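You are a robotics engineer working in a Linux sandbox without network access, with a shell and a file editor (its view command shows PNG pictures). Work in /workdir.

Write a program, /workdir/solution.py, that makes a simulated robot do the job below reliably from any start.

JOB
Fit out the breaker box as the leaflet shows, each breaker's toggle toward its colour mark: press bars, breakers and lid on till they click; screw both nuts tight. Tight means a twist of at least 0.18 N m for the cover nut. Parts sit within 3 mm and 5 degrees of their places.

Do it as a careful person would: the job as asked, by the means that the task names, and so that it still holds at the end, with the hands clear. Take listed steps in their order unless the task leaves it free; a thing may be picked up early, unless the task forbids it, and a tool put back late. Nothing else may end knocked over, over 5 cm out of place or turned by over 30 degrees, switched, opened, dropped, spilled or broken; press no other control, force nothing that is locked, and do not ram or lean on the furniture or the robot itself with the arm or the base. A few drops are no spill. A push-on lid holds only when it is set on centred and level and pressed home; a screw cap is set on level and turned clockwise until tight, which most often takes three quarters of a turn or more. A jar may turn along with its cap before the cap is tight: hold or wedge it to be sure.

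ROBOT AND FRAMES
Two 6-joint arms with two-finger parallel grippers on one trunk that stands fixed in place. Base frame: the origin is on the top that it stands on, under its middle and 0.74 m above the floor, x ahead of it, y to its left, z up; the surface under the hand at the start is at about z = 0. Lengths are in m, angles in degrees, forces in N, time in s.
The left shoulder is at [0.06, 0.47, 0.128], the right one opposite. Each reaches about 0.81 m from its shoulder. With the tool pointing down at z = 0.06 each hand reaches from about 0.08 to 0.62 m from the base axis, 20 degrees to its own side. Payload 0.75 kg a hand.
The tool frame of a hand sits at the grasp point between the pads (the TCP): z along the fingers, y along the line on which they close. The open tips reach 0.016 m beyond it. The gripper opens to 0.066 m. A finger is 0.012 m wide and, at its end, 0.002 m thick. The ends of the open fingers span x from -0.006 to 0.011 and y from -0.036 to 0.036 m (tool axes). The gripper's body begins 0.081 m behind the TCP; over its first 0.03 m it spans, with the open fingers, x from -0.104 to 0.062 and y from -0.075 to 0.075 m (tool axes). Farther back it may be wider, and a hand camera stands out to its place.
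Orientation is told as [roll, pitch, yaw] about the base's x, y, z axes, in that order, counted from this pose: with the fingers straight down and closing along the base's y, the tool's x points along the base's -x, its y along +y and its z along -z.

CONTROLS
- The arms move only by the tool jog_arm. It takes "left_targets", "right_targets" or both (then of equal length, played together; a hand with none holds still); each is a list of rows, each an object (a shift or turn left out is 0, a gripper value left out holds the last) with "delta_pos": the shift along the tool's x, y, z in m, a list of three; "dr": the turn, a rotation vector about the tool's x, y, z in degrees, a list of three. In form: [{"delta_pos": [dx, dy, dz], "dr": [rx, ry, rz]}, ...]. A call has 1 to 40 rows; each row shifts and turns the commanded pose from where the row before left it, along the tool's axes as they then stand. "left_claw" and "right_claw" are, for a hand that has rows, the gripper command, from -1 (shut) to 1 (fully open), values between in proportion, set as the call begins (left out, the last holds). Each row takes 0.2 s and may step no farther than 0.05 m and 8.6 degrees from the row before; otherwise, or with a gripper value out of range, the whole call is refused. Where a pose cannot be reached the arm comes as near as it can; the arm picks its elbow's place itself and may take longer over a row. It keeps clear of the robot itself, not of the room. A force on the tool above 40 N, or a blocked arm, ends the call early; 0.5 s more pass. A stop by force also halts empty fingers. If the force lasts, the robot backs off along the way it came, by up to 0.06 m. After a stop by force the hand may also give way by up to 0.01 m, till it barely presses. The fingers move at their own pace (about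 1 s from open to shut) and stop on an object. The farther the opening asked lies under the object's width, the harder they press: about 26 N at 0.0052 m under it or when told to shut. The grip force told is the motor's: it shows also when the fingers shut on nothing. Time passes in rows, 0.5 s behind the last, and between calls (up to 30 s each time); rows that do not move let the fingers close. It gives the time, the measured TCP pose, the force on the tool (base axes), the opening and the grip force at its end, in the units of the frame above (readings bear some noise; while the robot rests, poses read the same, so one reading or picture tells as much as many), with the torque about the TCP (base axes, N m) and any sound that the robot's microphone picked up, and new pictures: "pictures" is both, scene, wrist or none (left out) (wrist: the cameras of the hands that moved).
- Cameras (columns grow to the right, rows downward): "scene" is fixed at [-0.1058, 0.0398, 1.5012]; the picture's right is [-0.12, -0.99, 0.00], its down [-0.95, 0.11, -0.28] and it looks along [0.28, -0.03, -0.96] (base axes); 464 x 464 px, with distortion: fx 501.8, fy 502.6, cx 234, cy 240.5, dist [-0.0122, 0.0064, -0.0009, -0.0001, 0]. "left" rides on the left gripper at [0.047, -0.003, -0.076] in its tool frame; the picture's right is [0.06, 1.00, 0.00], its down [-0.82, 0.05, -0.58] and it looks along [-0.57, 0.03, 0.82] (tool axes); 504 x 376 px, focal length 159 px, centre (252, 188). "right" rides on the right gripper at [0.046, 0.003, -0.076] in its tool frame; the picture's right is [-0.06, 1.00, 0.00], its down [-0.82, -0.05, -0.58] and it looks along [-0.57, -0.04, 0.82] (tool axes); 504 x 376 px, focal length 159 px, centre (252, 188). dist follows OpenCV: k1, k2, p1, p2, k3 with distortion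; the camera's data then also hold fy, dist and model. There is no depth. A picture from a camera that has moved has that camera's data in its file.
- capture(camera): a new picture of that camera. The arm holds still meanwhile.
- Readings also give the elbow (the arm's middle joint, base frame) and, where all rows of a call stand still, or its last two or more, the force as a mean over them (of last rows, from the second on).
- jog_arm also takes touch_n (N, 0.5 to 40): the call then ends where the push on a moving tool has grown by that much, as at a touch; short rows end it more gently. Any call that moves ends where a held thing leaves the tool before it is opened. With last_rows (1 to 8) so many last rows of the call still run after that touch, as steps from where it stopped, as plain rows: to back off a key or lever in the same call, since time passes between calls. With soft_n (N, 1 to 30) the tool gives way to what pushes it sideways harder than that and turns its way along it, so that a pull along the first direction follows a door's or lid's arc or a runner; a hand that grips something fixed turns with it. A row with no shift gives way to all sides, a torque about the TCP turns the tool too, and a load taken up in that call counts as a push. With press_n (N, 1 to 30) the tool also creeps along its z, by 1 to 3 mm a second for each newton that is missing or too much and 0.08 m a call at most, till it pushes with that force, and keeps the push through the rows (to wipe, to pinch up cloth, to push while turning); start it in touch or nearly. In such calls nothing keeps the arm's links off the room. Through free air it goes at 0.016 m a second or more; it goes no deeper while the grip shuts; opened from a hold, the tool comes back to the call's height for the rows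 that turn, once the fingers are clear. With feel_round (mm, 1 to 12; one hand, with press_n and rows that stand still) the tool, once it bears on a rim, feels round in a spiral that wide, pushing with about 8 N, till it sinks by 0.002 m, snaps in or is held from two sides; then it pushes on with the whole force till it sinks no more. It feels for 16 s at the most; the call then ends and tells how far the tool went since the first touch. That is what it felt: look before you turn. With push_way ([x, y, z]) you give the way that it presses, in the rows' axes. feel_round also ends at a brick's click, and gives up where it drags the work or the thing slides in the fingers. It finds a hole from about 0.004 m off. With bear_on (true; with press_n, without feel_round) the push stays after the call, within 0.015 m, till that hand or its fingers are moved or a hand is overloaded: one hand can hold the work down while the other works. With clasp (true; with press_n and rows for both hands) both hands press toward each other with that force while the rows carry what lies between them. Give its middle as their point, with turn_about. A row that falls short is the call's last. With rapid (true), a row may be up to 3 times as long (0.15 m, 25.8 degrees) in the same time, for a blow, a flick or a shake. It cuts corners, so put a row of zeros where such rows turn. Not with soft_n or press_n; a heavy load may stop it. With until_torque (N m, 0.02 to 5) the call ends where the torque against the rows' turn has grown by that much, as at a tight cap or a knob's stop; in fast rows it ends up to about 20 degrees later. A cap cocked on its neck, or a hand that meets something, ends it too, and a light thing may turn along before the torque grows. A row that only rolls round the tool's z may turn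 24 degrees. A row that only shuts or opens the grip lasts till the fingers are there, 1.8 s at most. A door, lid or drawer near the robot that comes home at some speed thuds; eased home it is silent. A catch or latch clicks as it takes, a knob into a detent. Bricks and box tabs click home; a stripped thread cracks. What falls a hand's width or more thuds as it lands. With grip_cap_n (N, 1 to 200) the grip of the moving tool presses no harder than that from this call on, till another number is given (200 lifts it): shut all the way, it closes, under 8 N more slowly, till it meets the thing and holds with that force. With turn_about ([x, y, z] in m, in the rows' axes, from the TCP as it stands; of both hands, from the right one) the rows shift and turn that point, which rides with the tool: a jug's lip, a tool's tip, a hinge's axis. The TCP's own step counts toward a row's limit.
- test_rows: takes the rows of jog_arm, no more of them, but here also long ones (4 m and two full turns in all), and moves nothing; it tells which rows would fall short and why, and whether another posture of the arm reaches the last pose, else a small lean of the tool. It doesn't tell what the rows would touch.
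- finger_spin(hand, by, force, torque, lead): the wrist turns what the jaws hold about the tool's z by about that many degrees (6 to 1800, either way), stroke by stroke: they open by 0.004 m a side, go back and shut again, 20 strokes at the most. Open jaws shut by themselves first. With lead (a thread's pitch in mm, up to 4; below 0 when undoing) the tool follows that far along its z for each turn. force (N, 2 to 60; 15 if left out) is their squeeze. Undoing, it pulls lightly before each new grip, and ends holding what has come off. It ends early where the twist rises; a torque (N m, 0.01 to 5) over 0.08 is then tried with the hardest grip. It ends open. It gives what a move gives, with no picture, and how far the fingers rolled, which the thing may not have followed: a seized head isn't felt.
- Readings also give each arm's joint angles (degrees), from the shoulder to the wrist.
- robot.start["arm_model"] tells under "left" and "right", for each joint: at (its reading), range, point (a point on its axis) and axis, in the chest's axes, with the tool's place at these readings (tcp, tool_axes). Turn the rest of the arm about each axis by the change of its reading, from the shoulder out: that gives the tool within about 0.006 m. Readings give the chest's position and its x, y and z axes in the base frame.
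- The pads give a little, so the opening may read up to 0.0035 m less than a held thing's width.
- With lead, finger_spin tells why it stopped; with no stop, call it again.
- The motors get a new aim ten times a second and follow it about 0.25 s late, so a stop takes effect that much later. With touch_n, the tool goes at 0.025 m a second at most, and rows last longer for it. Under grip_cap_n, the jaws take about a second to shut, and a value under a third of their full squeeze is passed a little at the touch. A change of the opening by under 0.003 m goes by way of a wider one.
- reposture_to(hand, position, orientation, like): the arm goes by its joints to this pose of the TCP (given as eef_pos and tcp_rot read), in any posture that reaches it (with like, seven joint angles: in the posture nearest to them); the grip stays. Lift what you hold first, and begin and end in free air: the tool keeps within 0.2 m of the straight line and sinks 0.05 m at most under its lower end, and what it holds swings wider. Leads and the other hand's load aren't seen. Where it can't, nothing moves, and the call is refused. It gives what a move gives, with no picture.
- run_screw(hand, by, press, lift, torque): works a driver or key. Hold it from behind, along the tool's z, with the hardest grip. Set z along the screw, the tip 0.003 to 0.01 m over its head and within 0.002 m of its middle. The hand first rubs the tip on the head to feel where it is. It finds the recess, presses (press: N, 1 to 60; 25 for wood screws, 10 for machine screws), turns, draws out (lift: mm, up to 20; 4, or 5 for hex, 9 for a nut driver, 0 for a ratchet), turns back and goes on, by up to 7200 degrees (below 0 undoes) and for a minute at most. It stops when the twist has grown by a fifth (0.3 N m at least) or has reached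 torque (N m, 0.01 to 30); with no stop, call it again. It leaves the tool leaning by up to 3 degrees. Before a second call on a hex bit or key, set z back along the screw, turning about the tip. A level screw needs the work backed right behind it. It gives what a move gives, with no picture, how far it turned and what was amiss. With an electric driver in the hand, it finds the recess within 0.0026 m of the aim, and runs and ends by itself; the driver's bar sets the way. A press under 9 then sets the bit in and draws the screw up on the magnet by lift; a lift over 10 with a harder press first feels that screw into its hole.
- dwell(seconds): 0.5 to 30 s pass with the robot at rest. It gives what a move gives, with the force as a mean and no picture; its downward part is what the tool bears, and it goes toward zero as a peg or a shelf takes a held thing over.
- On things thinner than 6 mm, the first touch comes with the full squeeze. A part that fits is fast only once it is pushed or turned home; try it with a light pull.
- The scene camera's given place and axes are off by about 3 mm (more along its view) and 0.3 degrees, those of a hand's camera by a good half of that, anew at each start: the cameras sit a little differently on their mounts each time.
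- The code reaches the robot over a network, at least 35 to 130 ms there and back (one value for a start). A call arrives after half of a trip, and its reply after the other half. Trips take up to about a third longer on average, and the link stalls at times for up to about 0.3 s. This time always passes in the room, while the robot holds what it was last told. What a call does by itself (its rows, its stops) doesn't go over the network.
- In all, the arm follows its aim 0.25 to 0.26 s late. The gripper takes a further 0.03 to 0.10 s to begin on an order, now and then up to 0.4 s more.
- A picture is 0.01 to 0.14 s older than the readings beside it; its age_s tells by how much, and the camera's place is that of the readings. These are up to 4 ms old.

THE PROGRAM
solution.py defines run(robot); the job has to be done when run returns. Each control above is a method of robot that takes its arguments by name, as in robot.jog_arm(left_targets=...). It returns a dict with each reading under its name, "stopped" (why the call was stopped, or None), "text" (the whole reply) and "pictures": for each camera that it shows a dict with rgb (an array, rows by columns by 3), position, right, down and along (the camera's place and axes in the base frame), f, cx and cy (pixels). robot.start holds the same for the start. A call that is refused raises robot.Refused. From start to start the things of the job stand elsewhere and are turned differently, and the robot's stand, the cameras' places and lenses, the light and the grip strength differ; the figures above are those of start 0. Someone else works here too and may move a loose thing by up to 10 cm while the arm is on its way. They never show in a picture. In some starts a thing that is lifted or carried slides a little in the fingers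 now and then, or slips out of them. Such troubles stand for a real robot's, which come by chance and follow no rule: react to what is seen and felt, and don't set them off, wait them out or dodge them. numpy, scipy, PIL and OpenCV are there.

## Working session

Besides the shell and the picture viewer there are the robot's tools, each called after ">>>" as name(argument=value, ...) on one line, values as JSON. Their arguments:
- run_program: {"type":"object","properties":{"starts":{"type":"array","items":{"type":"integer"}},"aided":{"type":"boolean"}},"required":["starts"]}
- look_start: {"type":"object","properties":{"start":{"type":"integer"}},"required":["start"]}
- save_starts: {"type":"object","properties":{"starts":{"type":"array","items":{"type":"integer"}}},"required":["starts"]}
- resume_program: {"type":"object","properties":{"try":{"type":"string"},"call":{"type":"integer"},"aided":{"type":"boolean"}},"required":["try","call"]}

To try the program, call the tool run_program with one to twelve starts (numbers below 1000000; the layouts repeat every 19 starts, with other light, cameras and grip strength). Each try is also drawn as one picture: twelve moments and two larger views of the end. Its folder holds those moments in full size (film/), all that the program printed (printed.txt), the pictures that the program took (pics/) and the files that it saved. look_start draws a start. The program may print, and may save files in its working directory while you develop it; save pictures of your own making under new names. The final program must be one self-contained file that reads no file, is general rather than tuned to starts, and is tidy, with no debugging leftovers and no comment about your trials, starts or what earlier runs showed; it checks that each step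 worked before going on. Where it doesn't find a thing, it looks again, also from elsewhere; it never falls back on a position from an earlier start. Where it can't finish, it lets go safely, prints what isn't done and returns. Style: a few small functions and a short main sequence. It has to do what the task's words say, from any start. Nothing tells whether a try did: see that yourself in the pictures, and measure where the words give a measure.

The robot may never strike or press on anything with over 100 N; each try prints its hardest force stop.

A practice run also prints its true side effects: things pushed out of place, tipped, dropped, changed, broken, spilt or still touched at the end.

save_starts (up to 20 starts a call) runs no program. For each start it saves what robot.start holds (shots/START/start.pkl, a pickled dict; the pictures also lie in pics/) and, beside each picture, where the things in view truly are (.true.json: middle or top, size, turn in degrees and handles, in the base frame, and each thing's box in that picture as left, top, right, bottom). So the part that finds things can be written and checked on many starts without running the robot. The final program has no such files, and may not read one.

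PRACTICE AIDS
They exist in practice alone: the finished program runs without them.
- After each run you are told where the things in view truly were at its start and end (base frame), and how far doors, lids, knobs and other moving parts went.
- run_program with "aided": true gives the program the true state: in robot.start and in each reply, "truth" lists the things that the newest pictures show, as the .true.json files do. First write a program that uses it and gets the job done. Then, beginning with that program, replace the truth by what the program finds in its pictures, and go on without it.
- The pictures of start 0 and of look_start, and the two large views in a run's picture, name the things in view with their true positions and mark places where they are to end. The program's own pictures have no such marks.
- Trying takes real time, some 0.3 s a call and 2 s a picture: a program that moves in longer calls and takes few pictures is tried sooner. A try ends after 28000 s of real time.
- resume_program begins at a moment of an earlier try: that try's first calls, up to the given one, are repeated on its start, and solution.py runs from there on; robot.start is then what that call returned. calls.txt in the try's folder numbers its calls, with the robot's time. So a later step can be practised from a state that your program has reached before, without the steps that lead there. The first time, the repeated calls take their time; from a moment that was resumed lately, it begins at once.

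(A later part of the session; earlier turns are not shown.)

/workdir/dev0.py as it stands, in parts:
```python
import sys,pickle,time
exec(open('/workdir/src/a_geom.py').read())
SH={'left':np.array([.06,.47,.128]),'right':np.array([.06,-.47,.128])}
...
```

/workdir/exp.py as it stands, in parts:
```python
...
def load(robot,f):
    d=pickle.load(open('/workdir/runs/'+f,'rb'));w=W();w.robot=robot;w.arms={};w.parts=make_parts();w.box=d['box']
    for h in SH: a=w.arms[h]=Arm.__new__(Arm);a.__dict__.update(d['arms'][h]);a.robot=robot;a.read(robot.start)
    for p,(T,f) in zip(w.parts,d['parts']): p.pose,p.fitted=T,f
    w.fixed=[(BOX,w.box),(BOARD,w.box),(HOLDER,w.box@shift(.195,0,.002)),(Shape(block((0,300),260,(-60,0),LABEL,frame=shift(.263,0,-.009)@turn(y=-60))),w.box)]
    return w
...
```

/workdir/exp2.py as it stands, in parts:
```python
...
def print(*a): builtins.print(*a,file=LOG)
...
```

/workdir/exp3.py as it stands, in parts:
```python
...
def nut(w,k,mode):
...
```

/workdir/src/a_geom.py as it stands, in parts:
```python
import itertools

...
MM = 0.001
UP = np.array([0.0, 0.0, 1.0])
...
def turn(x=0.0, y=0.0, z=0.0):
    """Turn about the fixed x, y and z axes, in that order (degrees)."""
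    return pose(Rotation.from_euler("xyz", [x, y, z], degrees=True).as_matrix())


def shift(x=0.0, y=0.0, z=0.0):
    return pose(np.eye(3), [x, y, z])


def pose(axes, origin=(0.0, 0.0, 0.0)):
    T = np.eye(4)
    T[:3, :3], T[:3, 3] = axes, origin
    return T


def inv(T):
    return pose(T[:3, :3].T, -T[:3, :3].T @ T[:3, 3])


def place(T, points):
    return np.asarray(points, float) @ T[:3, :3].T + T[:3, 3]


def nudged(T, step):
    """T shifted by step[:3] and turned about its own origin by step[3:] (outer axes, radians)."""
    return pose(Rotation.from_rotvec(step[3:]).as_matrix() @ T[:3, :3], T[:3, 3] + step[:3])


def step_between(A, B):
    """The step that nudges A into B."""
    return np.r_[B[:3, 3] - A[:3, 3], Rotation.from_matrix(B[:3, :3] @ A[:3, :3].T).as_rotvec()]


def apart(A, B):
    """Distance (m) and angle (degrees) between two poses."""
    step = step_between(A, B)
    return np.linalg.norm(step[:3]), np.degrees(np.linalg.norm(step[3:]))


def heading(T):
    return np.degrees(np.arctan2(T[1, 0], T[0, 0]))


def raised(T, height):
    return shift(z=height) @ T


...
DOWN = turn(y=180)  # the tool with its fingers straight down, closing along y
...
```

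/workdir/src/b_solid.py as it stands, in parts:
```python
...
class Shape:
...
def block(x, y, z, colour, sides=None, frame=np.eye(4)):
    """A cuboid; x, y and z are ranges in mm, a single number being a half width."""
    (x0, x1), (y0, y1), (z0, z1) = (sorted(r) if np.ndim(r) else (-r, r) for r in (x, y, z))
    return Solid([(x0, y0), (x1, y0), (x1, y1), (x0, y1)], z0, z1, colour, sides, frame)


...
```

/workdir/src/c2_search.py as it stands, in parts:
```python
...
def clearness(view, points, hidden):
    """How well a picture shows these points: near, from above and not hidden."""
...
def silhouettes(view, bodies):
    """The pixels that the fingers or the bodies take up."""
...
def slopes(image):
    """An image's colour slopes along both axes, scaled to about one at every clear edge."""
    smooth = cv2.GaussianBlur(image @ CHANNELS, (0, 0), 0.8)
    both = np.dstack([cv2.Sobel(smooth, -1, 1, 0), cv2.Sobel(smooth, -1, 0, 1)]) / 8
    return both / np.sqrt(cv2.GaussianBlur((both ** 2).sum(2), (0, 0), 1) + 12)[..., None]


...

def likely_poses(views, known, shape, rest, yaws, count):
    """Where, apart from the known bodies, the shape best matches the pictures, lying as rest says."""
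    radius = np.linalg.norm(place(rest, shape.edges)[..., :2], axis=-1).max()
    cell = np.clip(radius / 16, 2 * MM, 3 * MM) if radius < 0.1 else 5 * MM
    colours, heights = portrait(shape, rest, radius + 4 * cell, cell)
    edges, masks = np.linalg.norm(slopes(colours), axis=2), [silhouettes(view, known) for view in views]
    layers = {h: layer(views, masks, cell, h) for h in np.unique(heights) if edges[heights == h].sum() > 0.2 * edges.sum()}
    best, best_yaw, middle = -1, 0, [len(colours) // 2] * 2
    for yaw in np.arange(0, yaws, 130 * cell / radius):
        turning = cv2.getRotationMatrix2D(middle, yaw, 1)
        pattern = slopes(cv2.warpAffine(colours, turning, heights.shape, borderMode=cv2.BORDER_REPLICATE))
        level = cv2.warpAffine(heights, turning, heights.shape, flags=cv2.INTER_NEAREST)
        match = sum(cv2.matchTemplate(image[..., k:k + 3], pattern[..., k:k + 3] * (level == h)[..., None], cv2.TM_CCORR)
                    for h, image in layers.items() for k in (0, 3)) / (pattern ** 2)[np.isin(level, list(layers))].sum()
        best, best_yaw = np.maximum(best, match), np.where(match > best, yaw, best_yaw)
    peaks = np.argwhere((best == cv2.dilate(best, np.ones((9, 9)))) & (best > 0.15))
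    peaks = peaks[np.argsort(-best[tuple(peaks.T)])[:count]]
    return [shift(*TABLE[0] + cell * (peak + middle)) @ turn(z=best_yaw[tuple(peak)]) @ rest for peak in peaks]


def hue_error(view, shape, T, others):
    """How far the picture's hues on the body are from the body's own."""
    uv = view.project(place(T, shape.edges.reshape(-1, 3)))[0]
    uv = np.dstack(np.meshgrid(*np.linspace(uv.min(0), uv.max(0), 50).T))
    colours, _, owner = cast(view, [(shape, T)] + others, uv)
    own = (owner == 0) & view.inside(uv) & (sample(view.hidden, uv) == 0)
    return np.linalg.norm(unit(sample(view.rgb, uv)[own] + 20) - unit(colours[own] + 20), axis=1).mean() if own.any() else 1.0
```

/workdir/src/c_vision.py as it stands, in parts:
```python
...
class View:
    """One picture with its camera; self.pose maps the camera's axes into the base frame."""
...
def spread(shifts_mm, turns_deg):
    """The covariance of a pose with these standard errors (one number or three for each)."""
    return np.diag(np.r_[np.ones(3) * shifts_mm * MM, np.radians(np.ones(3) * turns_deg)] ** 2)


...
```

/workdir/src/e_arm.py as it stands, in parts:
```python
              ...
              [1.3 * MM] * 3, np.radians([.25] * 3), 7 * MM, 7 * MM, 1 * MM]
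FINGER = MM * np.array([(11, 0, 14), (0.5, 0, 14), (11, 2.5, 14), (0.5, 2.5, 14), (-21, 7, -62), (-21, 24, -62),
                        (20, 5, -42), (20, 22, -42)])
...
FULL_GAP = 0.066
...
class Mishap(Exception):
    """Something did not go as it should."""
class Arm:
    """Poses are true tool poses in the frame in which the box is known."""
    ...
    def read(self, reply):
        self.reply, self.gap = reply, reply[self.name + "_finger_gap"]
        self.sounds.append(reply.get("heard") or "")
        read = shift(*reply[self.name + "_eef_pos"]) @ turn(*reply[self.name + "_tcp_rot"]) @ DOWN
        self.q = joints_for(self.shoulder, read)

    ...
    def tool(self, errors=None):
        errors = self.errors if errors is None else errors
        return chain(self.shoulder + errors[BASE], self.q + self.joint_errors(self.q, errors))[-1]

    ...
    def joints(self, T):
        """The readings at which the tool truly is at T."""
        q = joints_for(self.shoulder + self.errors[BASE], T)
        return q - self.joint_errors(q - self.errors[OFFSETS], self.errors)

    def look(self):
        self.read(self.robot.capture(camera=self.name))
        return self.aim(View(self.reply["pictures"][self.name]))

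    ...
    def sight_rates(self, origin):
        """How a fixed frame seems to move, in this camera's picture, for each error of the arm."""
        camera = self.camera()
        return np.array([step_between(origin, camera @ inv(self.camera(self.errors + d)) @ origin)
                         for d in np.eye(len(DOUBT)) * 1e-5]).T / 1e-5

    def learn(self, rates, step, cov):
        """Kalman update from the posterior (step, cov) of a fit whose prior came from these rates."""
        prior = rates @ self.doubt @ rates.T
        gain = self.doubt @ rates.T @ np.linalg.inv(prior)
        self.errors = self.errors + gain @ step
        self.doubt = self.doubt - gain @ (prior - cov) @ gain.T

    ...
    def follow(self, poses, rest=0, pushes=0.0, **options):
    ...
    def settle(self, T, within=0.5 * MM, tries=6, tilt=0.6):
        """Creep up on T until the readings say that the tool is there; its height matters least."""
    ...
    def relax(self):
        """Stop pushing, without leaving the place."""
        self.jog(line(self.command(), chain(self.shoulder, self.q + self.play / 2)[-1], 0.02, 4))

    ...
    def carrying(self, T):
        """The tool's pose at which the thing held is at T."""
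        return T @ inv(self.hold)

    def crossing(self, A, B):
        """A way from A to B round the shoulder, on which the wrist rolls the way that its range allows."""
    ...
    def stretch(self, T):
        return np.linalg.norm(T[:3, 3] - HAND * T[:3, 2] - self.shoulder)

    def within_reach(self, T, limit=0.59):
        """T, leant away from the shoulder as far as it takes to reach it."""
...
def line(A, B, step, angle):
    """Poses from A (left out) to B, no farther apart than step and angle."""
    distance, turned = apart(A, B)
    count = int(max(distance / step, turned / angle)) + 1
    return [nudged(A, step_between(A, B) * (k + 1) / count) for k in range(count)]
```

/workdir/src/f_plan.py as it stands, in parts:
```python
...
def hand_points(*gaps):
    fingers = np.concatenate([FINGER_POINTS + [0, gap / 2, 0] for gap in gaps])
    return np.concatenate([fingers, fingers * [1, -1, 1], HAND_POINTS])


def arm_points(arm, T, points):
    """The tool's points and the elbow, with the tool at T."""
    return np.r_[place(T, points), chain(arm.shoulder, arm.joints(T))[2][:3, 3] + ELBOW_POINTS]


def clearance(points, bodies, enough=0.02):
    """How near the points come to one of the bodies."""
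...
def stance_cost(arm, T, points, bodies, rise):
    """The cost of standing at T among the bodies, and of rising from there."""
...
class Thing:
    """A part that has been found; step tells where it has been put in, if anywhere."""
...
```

```bash
cd /workdir && cat > src/g_bench.py <<'E'


# ---------------------------------------------------------------- what is known of the table, and looking about

HERE = np.eye(4)
HEADROOM = Shape(block(900, 900, (0, 82), WOOD))  # as high as any loose part, wherever it may have been put
COARSE_TO_FINE = ((28, 3.0), (12, 2.0), (5, 1.0), (2, 1.0))
FINE = COARSE_TO_FINE[2:]


def parking_pose(arm):
    return shift(0.29, 0.44 * arm.side, 0.17) @ DOWN


def best_fit(view, shape, guesses, prior, others=()):
    return max((Fit(view, [(shape, HERE)], T, prior, others) for T in guesses), key=lambda fit: fit.score)


def resting(shape, T):
    """T shifted so that the body lies over the origin, about as high as table and board."""
    corners = place(T, shape.edges.reshape(-1, 3))
    x, y, _ = (corners.min(0) + corners.max(0)) / 2
    return shift(-x, -y, 0.7 * BOARD_TOP - min(corners[:, 2].min(), 0)) @ T


def either_way(kind, T):
    """The poses that are easily mistaken for each other."""
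    return [T, T @ turn(z=180)] if len(kind.turns) == 1 else [T]


def identify(views, masks, kind, guess, others):
    """Check a guess in the pictures that show it best; gives a merit and the pose."""
    points = place(guess, kind.points[::3])[None]
    ranks = np.argsort([-clearness(view, points, mask).mean() for view, mask in zip(views, masks)])
    views, prior = [views[k] for k in ranks[:4]], spread((4, 4, 3), 5)
    fits = [best_fit(view, kind.shape, either_way(kind, guess), prior, others) for view in views[:2]]
    best = max(fits, key=lambda fit: fit.score)
    if best.score < 0.15:
        return 0.0, guess
    fits += [best_fit(view, kind.shape, [best.pose], spread(2, 2), others) for view in views[2:]]
    scores = np.array([fit.score for fit in fits])
    hues = {alike: np.average([hue_error(view, alike.shape, fit.pose, others) for view, fit in zip(views, fits)], weights=scores)
            for alike in next((group for group in LOOK_ALIKES if kind in group), [kind])}
    return (np.sort(scores)[1:].mean() - hues[kind]) * (hues[kind] == min(hues.values())), best.pose


class Bench:
    def __init__(self, robot):
        self.robot, self.sounds, self.things, self.fixed = robot, [], [], []
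        self.arms = [Arm(robot, name, self.sounds) for name in ("left", "right")]
        self.box, self.busy, self.surveys = None, None, 0

    def bodies(self, without=None):
        for arm in self.arms:
            if arm.load:
                arm.load.pose = arm.tool() @ arm.hold
        return self.fixed + [(thing.kind.shape, thing.pose) for thing in self.things if thing is not without]

    def obstacles(self, without=None):
        return self.bodies(without) + [(TABLE_TOP, HERE)]

    def loose(self, kind):
        return [thing for thing in self.things if thing.kind is kind and not thing.step]

    def missing(self, kind):
        return sum(step.kind is kind for step in STEPS) - sum(thing.kind is kind for thing in self.things)

    def heard(self, sound, since):
        return any(sound in sounds for sounds in self.sounds[since:])

    # -- getting about

    def route(self, arm, T):
        """Up, across at the least height that leaves room, and down to T."""
        points = hand_points(arm.gap, FULL_GAP)
        if arm.load:
            points = np.r_[points, place(arm.hold, arm.load.kind.points)]
        here, obstacles, most = arm.tool(), self.bodies(arm.load) + [(HEADROOM, HERE)], -np.inf
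        for height in np.arange(0.12, 0.27, 0.012):
            way = arm.crossing(*(raised(P, max(0.0, height - P[2, 3])) for P in (here, T)))
            room = min(clearance(arm_points(arm, arm.within_reach(P), points), obstacles) for P in way)
            if room > most + MM:
                most, across = room, way
            if most > 0.018:
                break
        poses = line(here, across[0], 0.025, 7) + across + line(across[-1], T, 0.025, 7)
        return [arm.within_reach(P) for P in poses[:-1]] + [T]

    def go(self, arm, T, gap=None):
        """Take one arm to T, once the other one is out of the way."""
        if self.busy is not arm:
            self.park()
        self.busy = arm
        arm.follow(self.route(arm, T), gap=gap)

    def park(self):
        if self.busy:
            self.go(self.busy, parking_pose(self.busy))
        self.busy = None

    # -- finding the box and the parts

    def find_box(self):
        for reach in (0.0, 0.05):
            for arm in self.arms:
                arm.move(shift(reach, 0, 0.03) @ parking_pose(arm), gap=FULL_GAP)
            view = View(self.robot.capture(camera="scene")["pictures"]["scene"])
            guesses = [T @ turn(z=yaw) for T in likely_poses([view], [], BOX, shift(z=BOARD_TOP), 360, 3) for yaw in (0, 180)]
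            box = best_fit(view, BOX, guesses, spread((6, 6, 0.1), (0.01, 0.01, 2)))
            if box.score > 0.25:
                break
        else:
            raise Mishap("the box is not to be seen")
        self.box, floor = box.pose, raised(box.pose, -BOARD_TOP)
        guesses = [floor @ shift(0.263, y) for y in np.arange(-0.14, 0.15, 0.02)]
        leaflet = best_fit(view, LEAFLET, guesses, spread((8, 12, 0.1), (0.01, 0.01, 2)))
        self.fixed = [(BOX, self.box), (BOARD, self.box), (HOLDER, self.box @ shift(0.195)), (LEAFLET, leaflet.pose),
                      (WALLS, shift(*floor[:2, 3])), (STAND, HERE), *((ARM_BASE, shift(*arm.shoulder[:2])) for arm in self.arms)]

    def sight_box(self, arm, view):
        """Correct the arm's errors by where its picture shows the box and what is fitted in it."""
        marks = [(BOX, self.box)] + [(thing.kind.shape, thing.pose) for thing in self.things if thing.step]
        others = [body for body in self.bodies() if not any(body[1] is T and body[0] is shape for shape, T in marks)]
        origin = shift(*arm.tool()[:3, 3])
        rates, marks = arm.sight_rates(origin), [(shape, inv(origin) @ T) for shape, T in marks]
        for slid, enough in ((0.4, 0.3), (8.0, 0.4)):
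            doubt = arm.doubt + np.diag(slid * SLIDING) ** 2
            prior = rates @ doubt @ rates.T
            vague = np.trace(prior[:3, :3]) > (5 * MM) ** 2 or np.trace(prior[3:, 3:]) > np.radians(1.2) ** 2
            fit = Fit(view, marks, origin, prior, others, COARSE_TO_FINE if vague else FINE)
            if fit.score > enough:
                arm.doubt = doubt
                arm.learn(rates, step_between(origin, fit.pose), fit.cov)
                arm.aim(view)
                return True
        return False

    def calibrate(self, arm):
        """Look at the box from several sides, and so learn the arm's errors."""
        seen = 0
        for yaw, pitch, roll in ((0, 0, 10), (90, 20, 0), (-80, -25, 0), (0, 25, 20), (45, 0, 0), (-40, 10, 10), (0, 0, 0)):
            T = turn(z=-yaw * arm.side) @ turn(x=-roll * arm.side) @ turn(y=-pitch) @ DOWN @ shift(-0.025, 0, -0.11)
            self.go(arm, arm.within_reach(raised(self.box, 0.01) @ T))
            seen += self.sight_box(arm, arm.look())
            if seen == 4:
                return
        raise Mishap(f"the {arm.name} hand's camera does not find the box")

    def survey(self, near):
        """Pictures of the whole table, or of the part near a point; each survey looks from other places."""
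        views, (farther, inward) = [], np.array([(0, 0), (0.04, 0.055), (0.08, 0.025)][self.surveys % 3])
        self.surveys += 1
        for arm in sorted(self.arms, key=lambda arm: arm is not self.busy):
            for row, y in enumerate(self.box[1, 3] + arm.side * (np.arange(0.015, 0.57, 0.11) - inward)):
                for x in (0.24 + farther, 0.47 - farther / 2)[::(-1) ** row]:
                    if near is None or (np.hypot(x - near[0], y - near[1]) < 0.24 and arm.side * (near[1] - self.box[1, 3]) > -0.1):
                        self.go(arm, arm.within_reach(shift(x, y, 0.15) @ turn(z=-90 * arm.side) @ DOWN), FULL_GAP)
                        views.append(arm.look())
        return views

    def search(self, views, kind, rest):
        """Add the missing parts of a kind that the pictures show lying as rest says."""
        others = self.bodies()
        masks = [silhouettes(view, [body for body in others if body[0] not in (BOARD, HOLDER)]) for view in views]
        guesses = likely_poses(views, masks, kind.shape, resting(kind.shape, rest),
                               (kind.turns[1:] or [360])[0] if rest is HERE else 360, self.missing(kind) + 7)
        for merit, T in sorted((identify(views, masks, kind, T, others) for T in guesses), key=lambda found: -found[0]):
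            centre = place(T, (kind.shape.low + kind.shape.high)[None] / 2)
            if merit > 0.12 and self.missing(kind) and clearance(centre, [(t.kind.shape, t.pose) for t in self.things]) > 5 * MM:
                self.things.append(Thing(kind, T))

    def take_stock(self, near=None):
        """Find the loose parts anew, at first only those near a point; look on while any is missing."""
        views = []
        for _ in range(2 if near is None else 3):
            self.things = [thing for thing in self.things if thing.step or
                           (near is not None and np.linalg.norm(thing.pose[:2, 3] - near[:2]) > 0.1)]
            views += self.survey(near)
            for kind, rest in [(kind, HERE) for kind in KINDS] + [(kind, kind.fallen) for kind in KINDS]:
                if self.missing(kind) and rest is not None and views:
                    self.search(views, kind, rest)
            if not any(map(self.missing, KINDS)):
                return
            near = None

    def free_spots(self, thing):
        """Places on the board, well apart, where a thing can stand however it is turned."""
        others = [body for body in self.bodies(thing) if body[0] is not BOARD]
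        radius = np.linalg.norm(thing.kind.points[:, :2], axis=1).max()
        grid = [self.box @ shift(x, y) for x in np.arange(radius - 0.11, 0.23 - radius, 0.02) for y in np.arange(-0.4, 0.41, 0.02)]
        room = [clearance(place(T, np.outer([0.005, 0.02, 0.06], UP)), others, radius + 0.05) - radius for T in grid]
        spots = []
        for k in sorted(range(len(grid)), key=lambda k: 0.04 * apart(grid[k], self.box)[0] - room[k]):
            if room[k] > 0.015 and all(apart(grid[k], T)[0] > 0.1 for T in spots):
                spots.append(grid[k])
        return spots[:6]
E
cat > src/h_job.py <<'E'


# ---------------------------------------------------------------- choosing how to move a part

Move = collections.namedtuple("Move", "cost thing arm grip start end final")


def stances(bench, thing, T, holds, taking):
    """For each arm and grip, the cost at which they take or leave the thing at T, and its pose as turned for that."""
    bodies, rise = bench.obstacles(thing), 0.035 if taking else thing.kind.shape.high[2] + 0.012
    poses, costs = [T @ turn(z=yaw) for yaw in thing.kind.turns], {}
    for arm, grip in holds:
        cost = [stance_cost(arm, P @ grip.tool, grip.taking if taking else grip.leaving, bodies, rise) for P in poses]
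        if min(cost) < np.inf:
            costs[arm, grip] = min(cost) + grip.cost / 2, poses[np.argmin(cost)]
    return costs


def easiest(thing, starts, ends, final):
    moves = [Move(starts[hold][0] + ends[hold][0], thing, *hold, starts[hold][1], ends[hold][1], final)
             for hold in starts if hold in ends]
    return min(moves, key=lambda move: move.cost, default=Move(np.inf, thing, *[None] * 5))


def plan(bench, kind, goal):
    """The easiest move that takes a part to its goal, or else to a free spot from which the rest is easier."""
    if not bench.loose(kind):
        raise Mishap(f"no {kind.name} is to be seen")
    holds = list(itertools.product(bench.arms, kind.grips))
    ends = stances(bench, bench.loose(kind)[0], goal, holds, False)
    starts = {thing: stances(bench, thing, thing.pose, holds, True) for thing in bench.loose(kind)}
    moves = [easiest(thing, starts[thing], ends if thing.pose[2, 2] > 0.8 else {}, True) for thing in starts]
    best = min(moves, key=lambda move: move.cost)
    least = min([cost for cost, _ in ends.values()], default=np.inf)
    if best.cost > least + 4:
        thing = min(starts, key=lambda thing: min([cost for cost, _ in starts[thing].values()], default=np.inf))
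        for spot, yaw in itertools.product(bench.free_spots(thing), range(0, (kind.turns[1:] or [360])[0], 30)):
            there = stances(bench, thing, spot @ turn(z=yaw), dict.fromkeys([*starts[thing], *ends]), True)
            first = easiest(thing, starts[thing], there, False)
            cost = 2 + first.cost / 2 + easiest(thing, there, ends, True).cost
            best = first._replace(cost=cost) if cost < best.cost else best
    if best.cost == np.inf:
        raise Mishap(f"there is no way to take the {kind.name} to its place")
    return best


# ---------------------------------------------------------------- taking a part and letting it go

def refit(bench, view, thing, prior):
    """Find a thing where it is expected; it is taken to lie flat unless the picture clearly says otherwise."""
    shape, others = thing.kind.shape, bench.bodies(thing)
    fit = best_fit(view, shape, [thing.pose], prior, others)
    if fit.pose[2, 2] > 0.995:
        level = shift(*fit.pose[:3, 3]) @ turn(z=heading(fit.pose))
        flat = Fit(view, [(shape, HERE)], level, spread(1.5, (0.4, 0.4, 2)), others, FINE)
        fit = flat if flat.score > fit.score - 0.04 else fit
    if fit.score > 0.2 and hue_error(view, shape, fit.pose, others) < 0.25:
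        thing.pose = fit.pose
        return fit.score
    return 0.0


def inspect(bench, arm, thing):
    """Look closely at a thing and its neighbours before reaching in between them."""
    view = arm.look()
    score = refit(bench, view, thing, spread(4, 4))
    if not score:
        raise Mishap(f"the {thing.kind.name} is not where it was")
    for T in either_way(thing.kind, thing.pose)[1:]:
        if best_fit(view, thing.kind.shape, [T], spread(1, 1), bench.bodies(thing)).score > score + 0.02:
            thing.pose = T
            return False
    for other in bench.things:
        if other is not thing and not other.step and apart(other.pose, thing.pose)[0] < 0.07:
            refit(bench, view, other, spread(3, 3))
    return True


def check_hold(bench, arm, view, doubt):
    """See how the thing lies in the hand; it can slide between the pads, but hardly across them."""
    others, axes = bench.bodies(arm.load), np.kron(np.eye(2), arm.tool()[:3, :3])
    prior = axes @ spread((doubt, 0.6, doubt), (0.6, 1.5 * doubt, 0.6)) @ axes.T
    return Fit(view, [(arm.load.kind.shape, HERE)], arm.load.pose, prior, others, FINE)


def pick_up(bench, move):
    """Take the thing; False if a close look shows that the move has to be planned anew."""
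    arm, thing, grip = move.arm, move.thing, move.grip
    thing.pose, others = move.start, bench.obstacles(thing)
    overs = [arm.within_reach(raised(thing.pose @ grip.tool, height)) for height in (0.05, 0.07, 0.09)]
    bench.go(arm, max(overs, key=lambda T: clearance(place(T, grip.taking), others, 0.012)), grip.opening)
    if not inspect(bench, arm, thing) or clearance(place(thing.pose @ grip.tool, grip.taking), bench.obstacles(thing)) < 0:
        return False
    for height in (arm.tool()[2, 3] - (thing.pose @ grip.tool)[2, 3], 0.022):
        over = arm.within_reach(raised(thing.pose @ grip.tool, height), 0.597)
        arm.move(over, 0.012)
    arm.settle(over, 1.2 * MM, 2)
    if not refit(bench, arm.look(), thing, spread(1.5, 1.5)):
        raise Mishap(f"the {thing.kind.name} is not where it was")
    T = thing.pose @ grip.tool
    arm.follow(line(arm.tool(), raised(T, 0.015), 0.004, 3) + line(raised(T, 0.015), raised(T, 0.004), 0.006, 3))
    arm.move(T, 0.003)
    arm.grip(0)
    aside = step_between(inv(grip.tool), inv(arm.tool()) @ thing.pose) * [1, 0, 1, 0, 1, 0]
    arm.load, arm.hold, arm.width = thing, nudged(inv(grip.tool), aside), grip.width
    T = arm.tool()
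    arm.follow([arm.within_reach(raised(T, height * MM), 0.597) for height in (0, 3, 7, 11, 16, 25, 37, 50)])
    fit = check_hold(bench, arm, arm.look(), 1.5)
    if fit.score > 0.2:
        arm.hold = inv(arm.tool()) @ fit.pose
    return True


def let_go(arm, gap):
    arm.relax()
    thing, arm.load = arm.load, None
    thing.pose = arm.tool() @ arm.hold
    arm.grip(gap)
    T = arm.tool()
    arm.follow([arm.within_reach(raised(T, height * MM), 0.597) for height in (3, 8, 15, 25, 40)])


def set_down(bench, arm, spot):
    bench.go(arm, arm.carrying(raised(spot, 0.03)))
    arm.move(arm.carrying(raised(spot, 0.006)), 0.008)
    arm.follow(line(arm.tool(), arm.carrying(raised(spot, -0.002)), 0.002, 3), 1, touching=True)
    let_go(arm, arm.width + 0.01)


# ---------------------------------------------------------------- putting a part in and making it fast

# Where to feel for an opening, one try after the other: x and y in mm, yaw in degrees.
PECKS = [(0, 0, 0), (0, 0, 0), (0.9, 0, 0), (-0.9, 0, 0), (0, 0.9, 0), (0, -0.9, 0), (0.5, 0.5, 0.4), (-0.5, -0.5, -0.4),
         (1.4, -1, 0), (-1.4, 1, 0), (1.4, 1, -0.3), (-1.4, -1, 0.3), (0, -1.8, 0), (0, 1.8, 0)]
SEATED = 2.4 * MM


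def take_aim(bench, arm):
    """Sight the box, and see whether the thing has slid in the fingers."""
    view = arm.look()
    bench.sight_box(arm, view)
    same, slid = check_hold(bench, arm, view, 0.05), check_hold(bench, arm, view, 3.0)
    if slid.score > max(0.2, same.score + 0.05):
        arm.hold = inv(arm.tool()) @ slid.pose


def sink(bench, arm, aim, since):
    """Lower the thing in short stages till it clicks or comes to a stand; gives its height over the seat."""
    def height():
        return (arm.tool() @ arm.hold)[2, 3] - aim[2, 3]

    while True:
        lower = max(height() - 7 * MM, -MM)
        T = arm.carrying(raised(aim, lower))
        arm.follow(line(arm.tool(), T, 0.0015, 3), 1, touching=True)
        if height() > lower + 3 * MM and not bench.heard("snap", since):
            arm.follow([T] * 2, 1, pushes=4, touching=True)
        if bench.heard("snap", since):
            return 0.0
        if height() < SEATED or height() > lower + 3 * MM:
            return height()


def feel_in(bench, arm, step, goal):
    """Set the thing into its place; where it is held up, lift it a little and try beside."""
    height, since = step.rim, len(bench.sounds)
    for count, (x, y, yaw) in enumerate(PECKS):
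        aim = shift(x * MM, y * MM + step.aside) @ goal @ turn(z=yaw)
        over = arm.carrying(raised(aim, height + 0.0025))
        arm.move(over, 0.004)
        arm.settle(over, tries=4)
        height = sink(bench, arm, aim, since)
        if height < SEATED or (height < step.rim / 2 and count > 2 and not step.kind.button):
            return
        arm.relax()
        arm.move(arm.carrying(raised(aim, height + 0.006)), 0.004)
        if count % 3 == 0:
            take_aim(bench, arm)
        height = min(height, step.rim)
    raise Mishap(f"the {step.kind.name} does not go in")


def insert(bench, arm, step, goal):
    thing, lane = arm.load, shift(y=step.lane) @ goal
    over = raised(lane, step.kind.shape.high[2] + 0.012)
    bench.go(arm, arm.carrying(over))
    take_aim(bench, arm)
    arm.settle(arm.carrying(raised(over, -0.004)), MM, 3)
    arm.move(arm.carrying(raised(lane, step.rim + 0.007)), 0.007)
    take_aim(bench, arm)
    since = len(bench.sounds)
    feel_in(bench, arm, step, goal)
    if step.kind.button and not bench.heard("snap", since):
        arm.follow([raised(arm.tool(), -MM)] * 3, 1, pushes=[5, 9, 12], touching=True)
    thing.step = step
    try:
        let_go(arm, arm.width + 5 * MM)
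    finally:
        thing.pose, thing.clicked = goal, bench.heard("snap", since)
    return thing.clicked and not bench.heard("pop", since)


def put_in(bench, step):
    """Fetch a part, by way of a free spot if need be, and put it in; True if it has clicked home for sure."""
    goal = bench.box @ step.seat
    for _ in range(5):
        move = plan(bench, step.kind, goal)
        if move.final and move.thing.kind is COVER:  # it will hide the box, so the arm learns that place beforehand
            bench.go(move.arm, raised(move.end @ move.grip.tool, 0.05), FULL_GAP)
            bench.sight_box(move.arm, move.arm.look())
        if pick_up(bench, move):
            if move.final:
                return insert(bench, move.arm, step, move.end)
            set_down(bench, move.arm, move.end)
    raise Mishap(f"the {step.kind.name} cannot be taken as it has to be")


def check_seat(bench, arm, thing, lower=0.0):
    """See that a thing sits in its place; gives the pose at which it is seen."""
    view, step, thing.step = arm.look(), thing.step, None
    if thing.kind is not COVER:
        bench.sight_box(arm, view)
    seat = raised(thing.pose, -lower)
    fit = best_fit(view, thing.kind.shape, [seat], spread(2, 1.5), bench.bodies(thing))
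    distance, angle = apart(seat, fit.pose)
    if fit.score < 0.2 or distance > 3 * MM or angle > 5:
        raise Mishap(f"the {thing.kind.name} does not sit in its place")
    thing.step = step
    return fit.pose


def press(bench, thing):
    """Press a part down with the shut fingertips till it clicks, or has been pressed as hard as that takes."""
    point, bodies = place(thing.pose, MM * np.array(thing.kind.button)), bench.obstacles(thing)
    ways = [(arm, shift(*point) @ turn(z=-90 * arm.side) @ turn(y=-lean) @ DOWN @ shift(*-CORNER), (lean / 25) ** 2)
            for arm in bench.arms for lean in range(10, 50, 5)]
    costs = [stance_cost(arm, T, hand_points(0), bodies, 0.03) + cost + (arm is not bench.busy) for arm, T, cost in ways]
    if min(costs) == np.inf:
        raise Mishap(f"there is no room to press the {thing.kind.name}")
    arm, T, _ = ways[np.argmin(costs)]
    bench.go(arm, raised(T, 0.03), FULL_GAP / 2)
    bench.sight_box(arm, arm.look())
    arm.move(raised(T, 0.02), 0.004, gap=0)
    arm.settle(raised(T, 0.014), 0.8 * MM, 3)
    since = len(bench.sounds)
    arm.follow(line(arm.tool(), raised(T, 0.003), 0.004, 3) + [T], touching=True)
    for push in (12, 19) if thing.clicked else (12, 19, 26):
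        if not bench.heard("snap", since):
            arm.follow([T] * 3, 1, pushes=[push - 5, push - 2, push], touching=True)
    arm.relax()
    arm.follow([raised(T, height * MM) for height in (2, 5, 10, 20, 30)])
    thing.clicked |= bench.heard("snap", since)
    if not thing.clicked:
        thing.step = None
    if not thing.clicked or bench.heard("pop", since):
        raise Mishap(f"the {thing.kind.name} does not click home")


def screw_tight(bench, nut):
    """Turn a nut clockwise, stroke by stroke, till it withstands a twist well above the one asked for."""
    arm = min(bench.arms, key=lambda arm: arm.stretch(nut.pose))
    T = shift(*nut.pose[:3, 3] + (20 - NUT_RUN) * MM * UP) @ DOWN
    T = T @ turn(z=-STROKE / 2 - np.degrees(arm.joints(T)[5]))
    bench.go(arm, raised(T, 0.035), FULL_GAP)
    T = shift(*check_seat(bench, arm, nut)[:2, 3] - nut.pose[:2, 3]) @ T
    arm.move(raised(T, 0.022), 0.006, gap=NUT_GAP)
    arm.settle(raised(T, 0.02), 0.7 * MM, 3)
    arm.move(T, 0.005)
    for _ in range(16):
        arm.settle(T, 0.8 * MM, 2, 1.5)
        arm.grip(0, 12)
        if abs(arm.gap - 0.024) > 0.004:
            raise Mishap("the fingers miss the nut")
        tight = arm.roll(STROKE, 23, touching=True, until_torque=0.2)
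        arm.grip(NUT_GAP)
        arm.roll(-STROKE / 2 - np.degrees(arm.q[5]), 23)
        if tight:
            arm.grip(0)
            tight = arm.roll(120, 4, touching=True, until_torque=0.3)
            arm.grip(NUT_GAP)
            if tight and "twist" in tight:
                arm.move(raised(arm.tool(), 0.035), 0.008)
                arm.grip(FULL_GAP)
                nut.pose = check_seat(bench, arm, nut, NUT_RUN * MM)
                return
            arm.roll(-STROKE / 2 - np.degrees(arm.q[5]), 23)
    raise Mishap("the nut does not get tight")


STROKE, NUT_GAP = 280, 0.036


# ---------------------------------------------------------------- the job

def recover(bench):
    """Put down what is still held, get clear, and look again at what lies about there."""
    arm = bench.busy or bench.arms[0]
    near, thing, arm.load = arm.tool()[:3, 3], arm.load, None
    if thing and abs(arm.gap + MM - arm.width) < 3.5 * MM:
        arm.load = thing
        spots = [spot @ turn(z=yaw) for spot in bench.free_spots(thing) for yaw in range(0, 360, 30)]
        points, bodies = hand_points(arm.width + 0.01), bench.obstacles(thing)
        set_down(bench, arm, min(spots, key=lambda T: stance_cost(arm, arm.carrying(T), points, bodies, 0.03), default=thing.pose))
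    else:
        arm.grip(arm.gap + 0.006)
    return near


def do_step(bench, step):
    since = len(bench.sounds)
    for attempt in range(6):
        try:
            if attempt:
                bench.take_stock(recover(bench))
            sure = not any(thing.step is step for thing in bench.things) and put_in(bench, step)
            thing = next(thing for thing in bench.things if thing.step is step)
            if step.kind is NUT:
                screw_tight(bench, thing)
            elif not step.kind.button:
                bench.busy.grip(FULL_GAP)
                check_seat(bench, bench.busy, thing)
            elif not sure:
                press(bench, thing)
            return
        except Mishap as mishap:
            trouble = mishap
            print(f"Trying again, as {mishap}.")
    raise trouble


def run(robot):
    bench, steps = Bench(robot), list(STEPS)
    try:
        bench.find_box()
        for arm in bench.arms:
            bench.calibrate(arm)
        bench.take_stock()
        while steps:
            do_step(bench, steps[0])
            steps.pop(0)
    except Mishap as mishap:
        print(f"Stopped, as {mishap}. Not done: {', '.join(step.kind.name for step in steps)}.")
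    bench.park()
E
python3 - <<'E'
p='/workdir/src/a_geom.py';s=open(p).read()
s=s.replace('import itertools','import collections\nimport itertools');open(p,'w').write(s)
p='/workdir/src/e_arm.py';s=open(p).read()
s=s.replace("FINGER = MM","SLIDING = np.r_[np.radians(0.03), np.zeros(19), MM, MM, 0.3 * MM]  # how the errors change as the box slides by 1 mm\nFINGER = MM",1);open(p,'w').write(s)
p='/workdir/src/c2_search.py';s=open(p).read()
s=s.replace('def likely_poses(views, known, shape','def likely_poses(views, masks, shape').replace('Where, apart from the known bodies, the shape best','Where, outside the masks, the shape best')
s=s.replace('''    edges, masks = np.linalg.norm(slopes(colours), axis=2), [silhouettes(view, known) for view in views]
''','''    edges = np.linalg.norm(slopes(colours), axis=2)
''');open(p,'w').write(s)
p='/workdir/src/g_bench.py';s=open(p).read()
s=s.replace('likely_poses([view], [], BOX','likely_poses([view], [view.hidden], BOX');open(p,'w').write(s)
E
cat > build.py <<'E'
import glob,sys
s=''.join(open(f).read() for f in ['src/%s.py'%n for n in 'a_geom b_solid c_vision c2_search d_shapes e_arm f_plan g_bench h_job'.split()])
open('core.py','w').write(s)
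open('solution.py','w').write(s+(''.join('\n\n'+open(f).read() for f in sys.argv[1:])))
print(len(s.splitlines()),'lines')
E
python3 build.py && time python3 -c "exec(open('core.py').read());print([(k.name,len(k.grips)) for k in KINDS])"
```

```text
1413 lines
[('cover', 0), ('comb', 21), ('yellow breaker', 126), ('red breaker', 126), ('blue breaker', 126), ('main block', 126), ('lid', 21), ('earth bar', 84), ('neutral bar', 84), ('nut', 21)]
real	0m0.422s
user	0m0.513s
sys	0m0.058s
```

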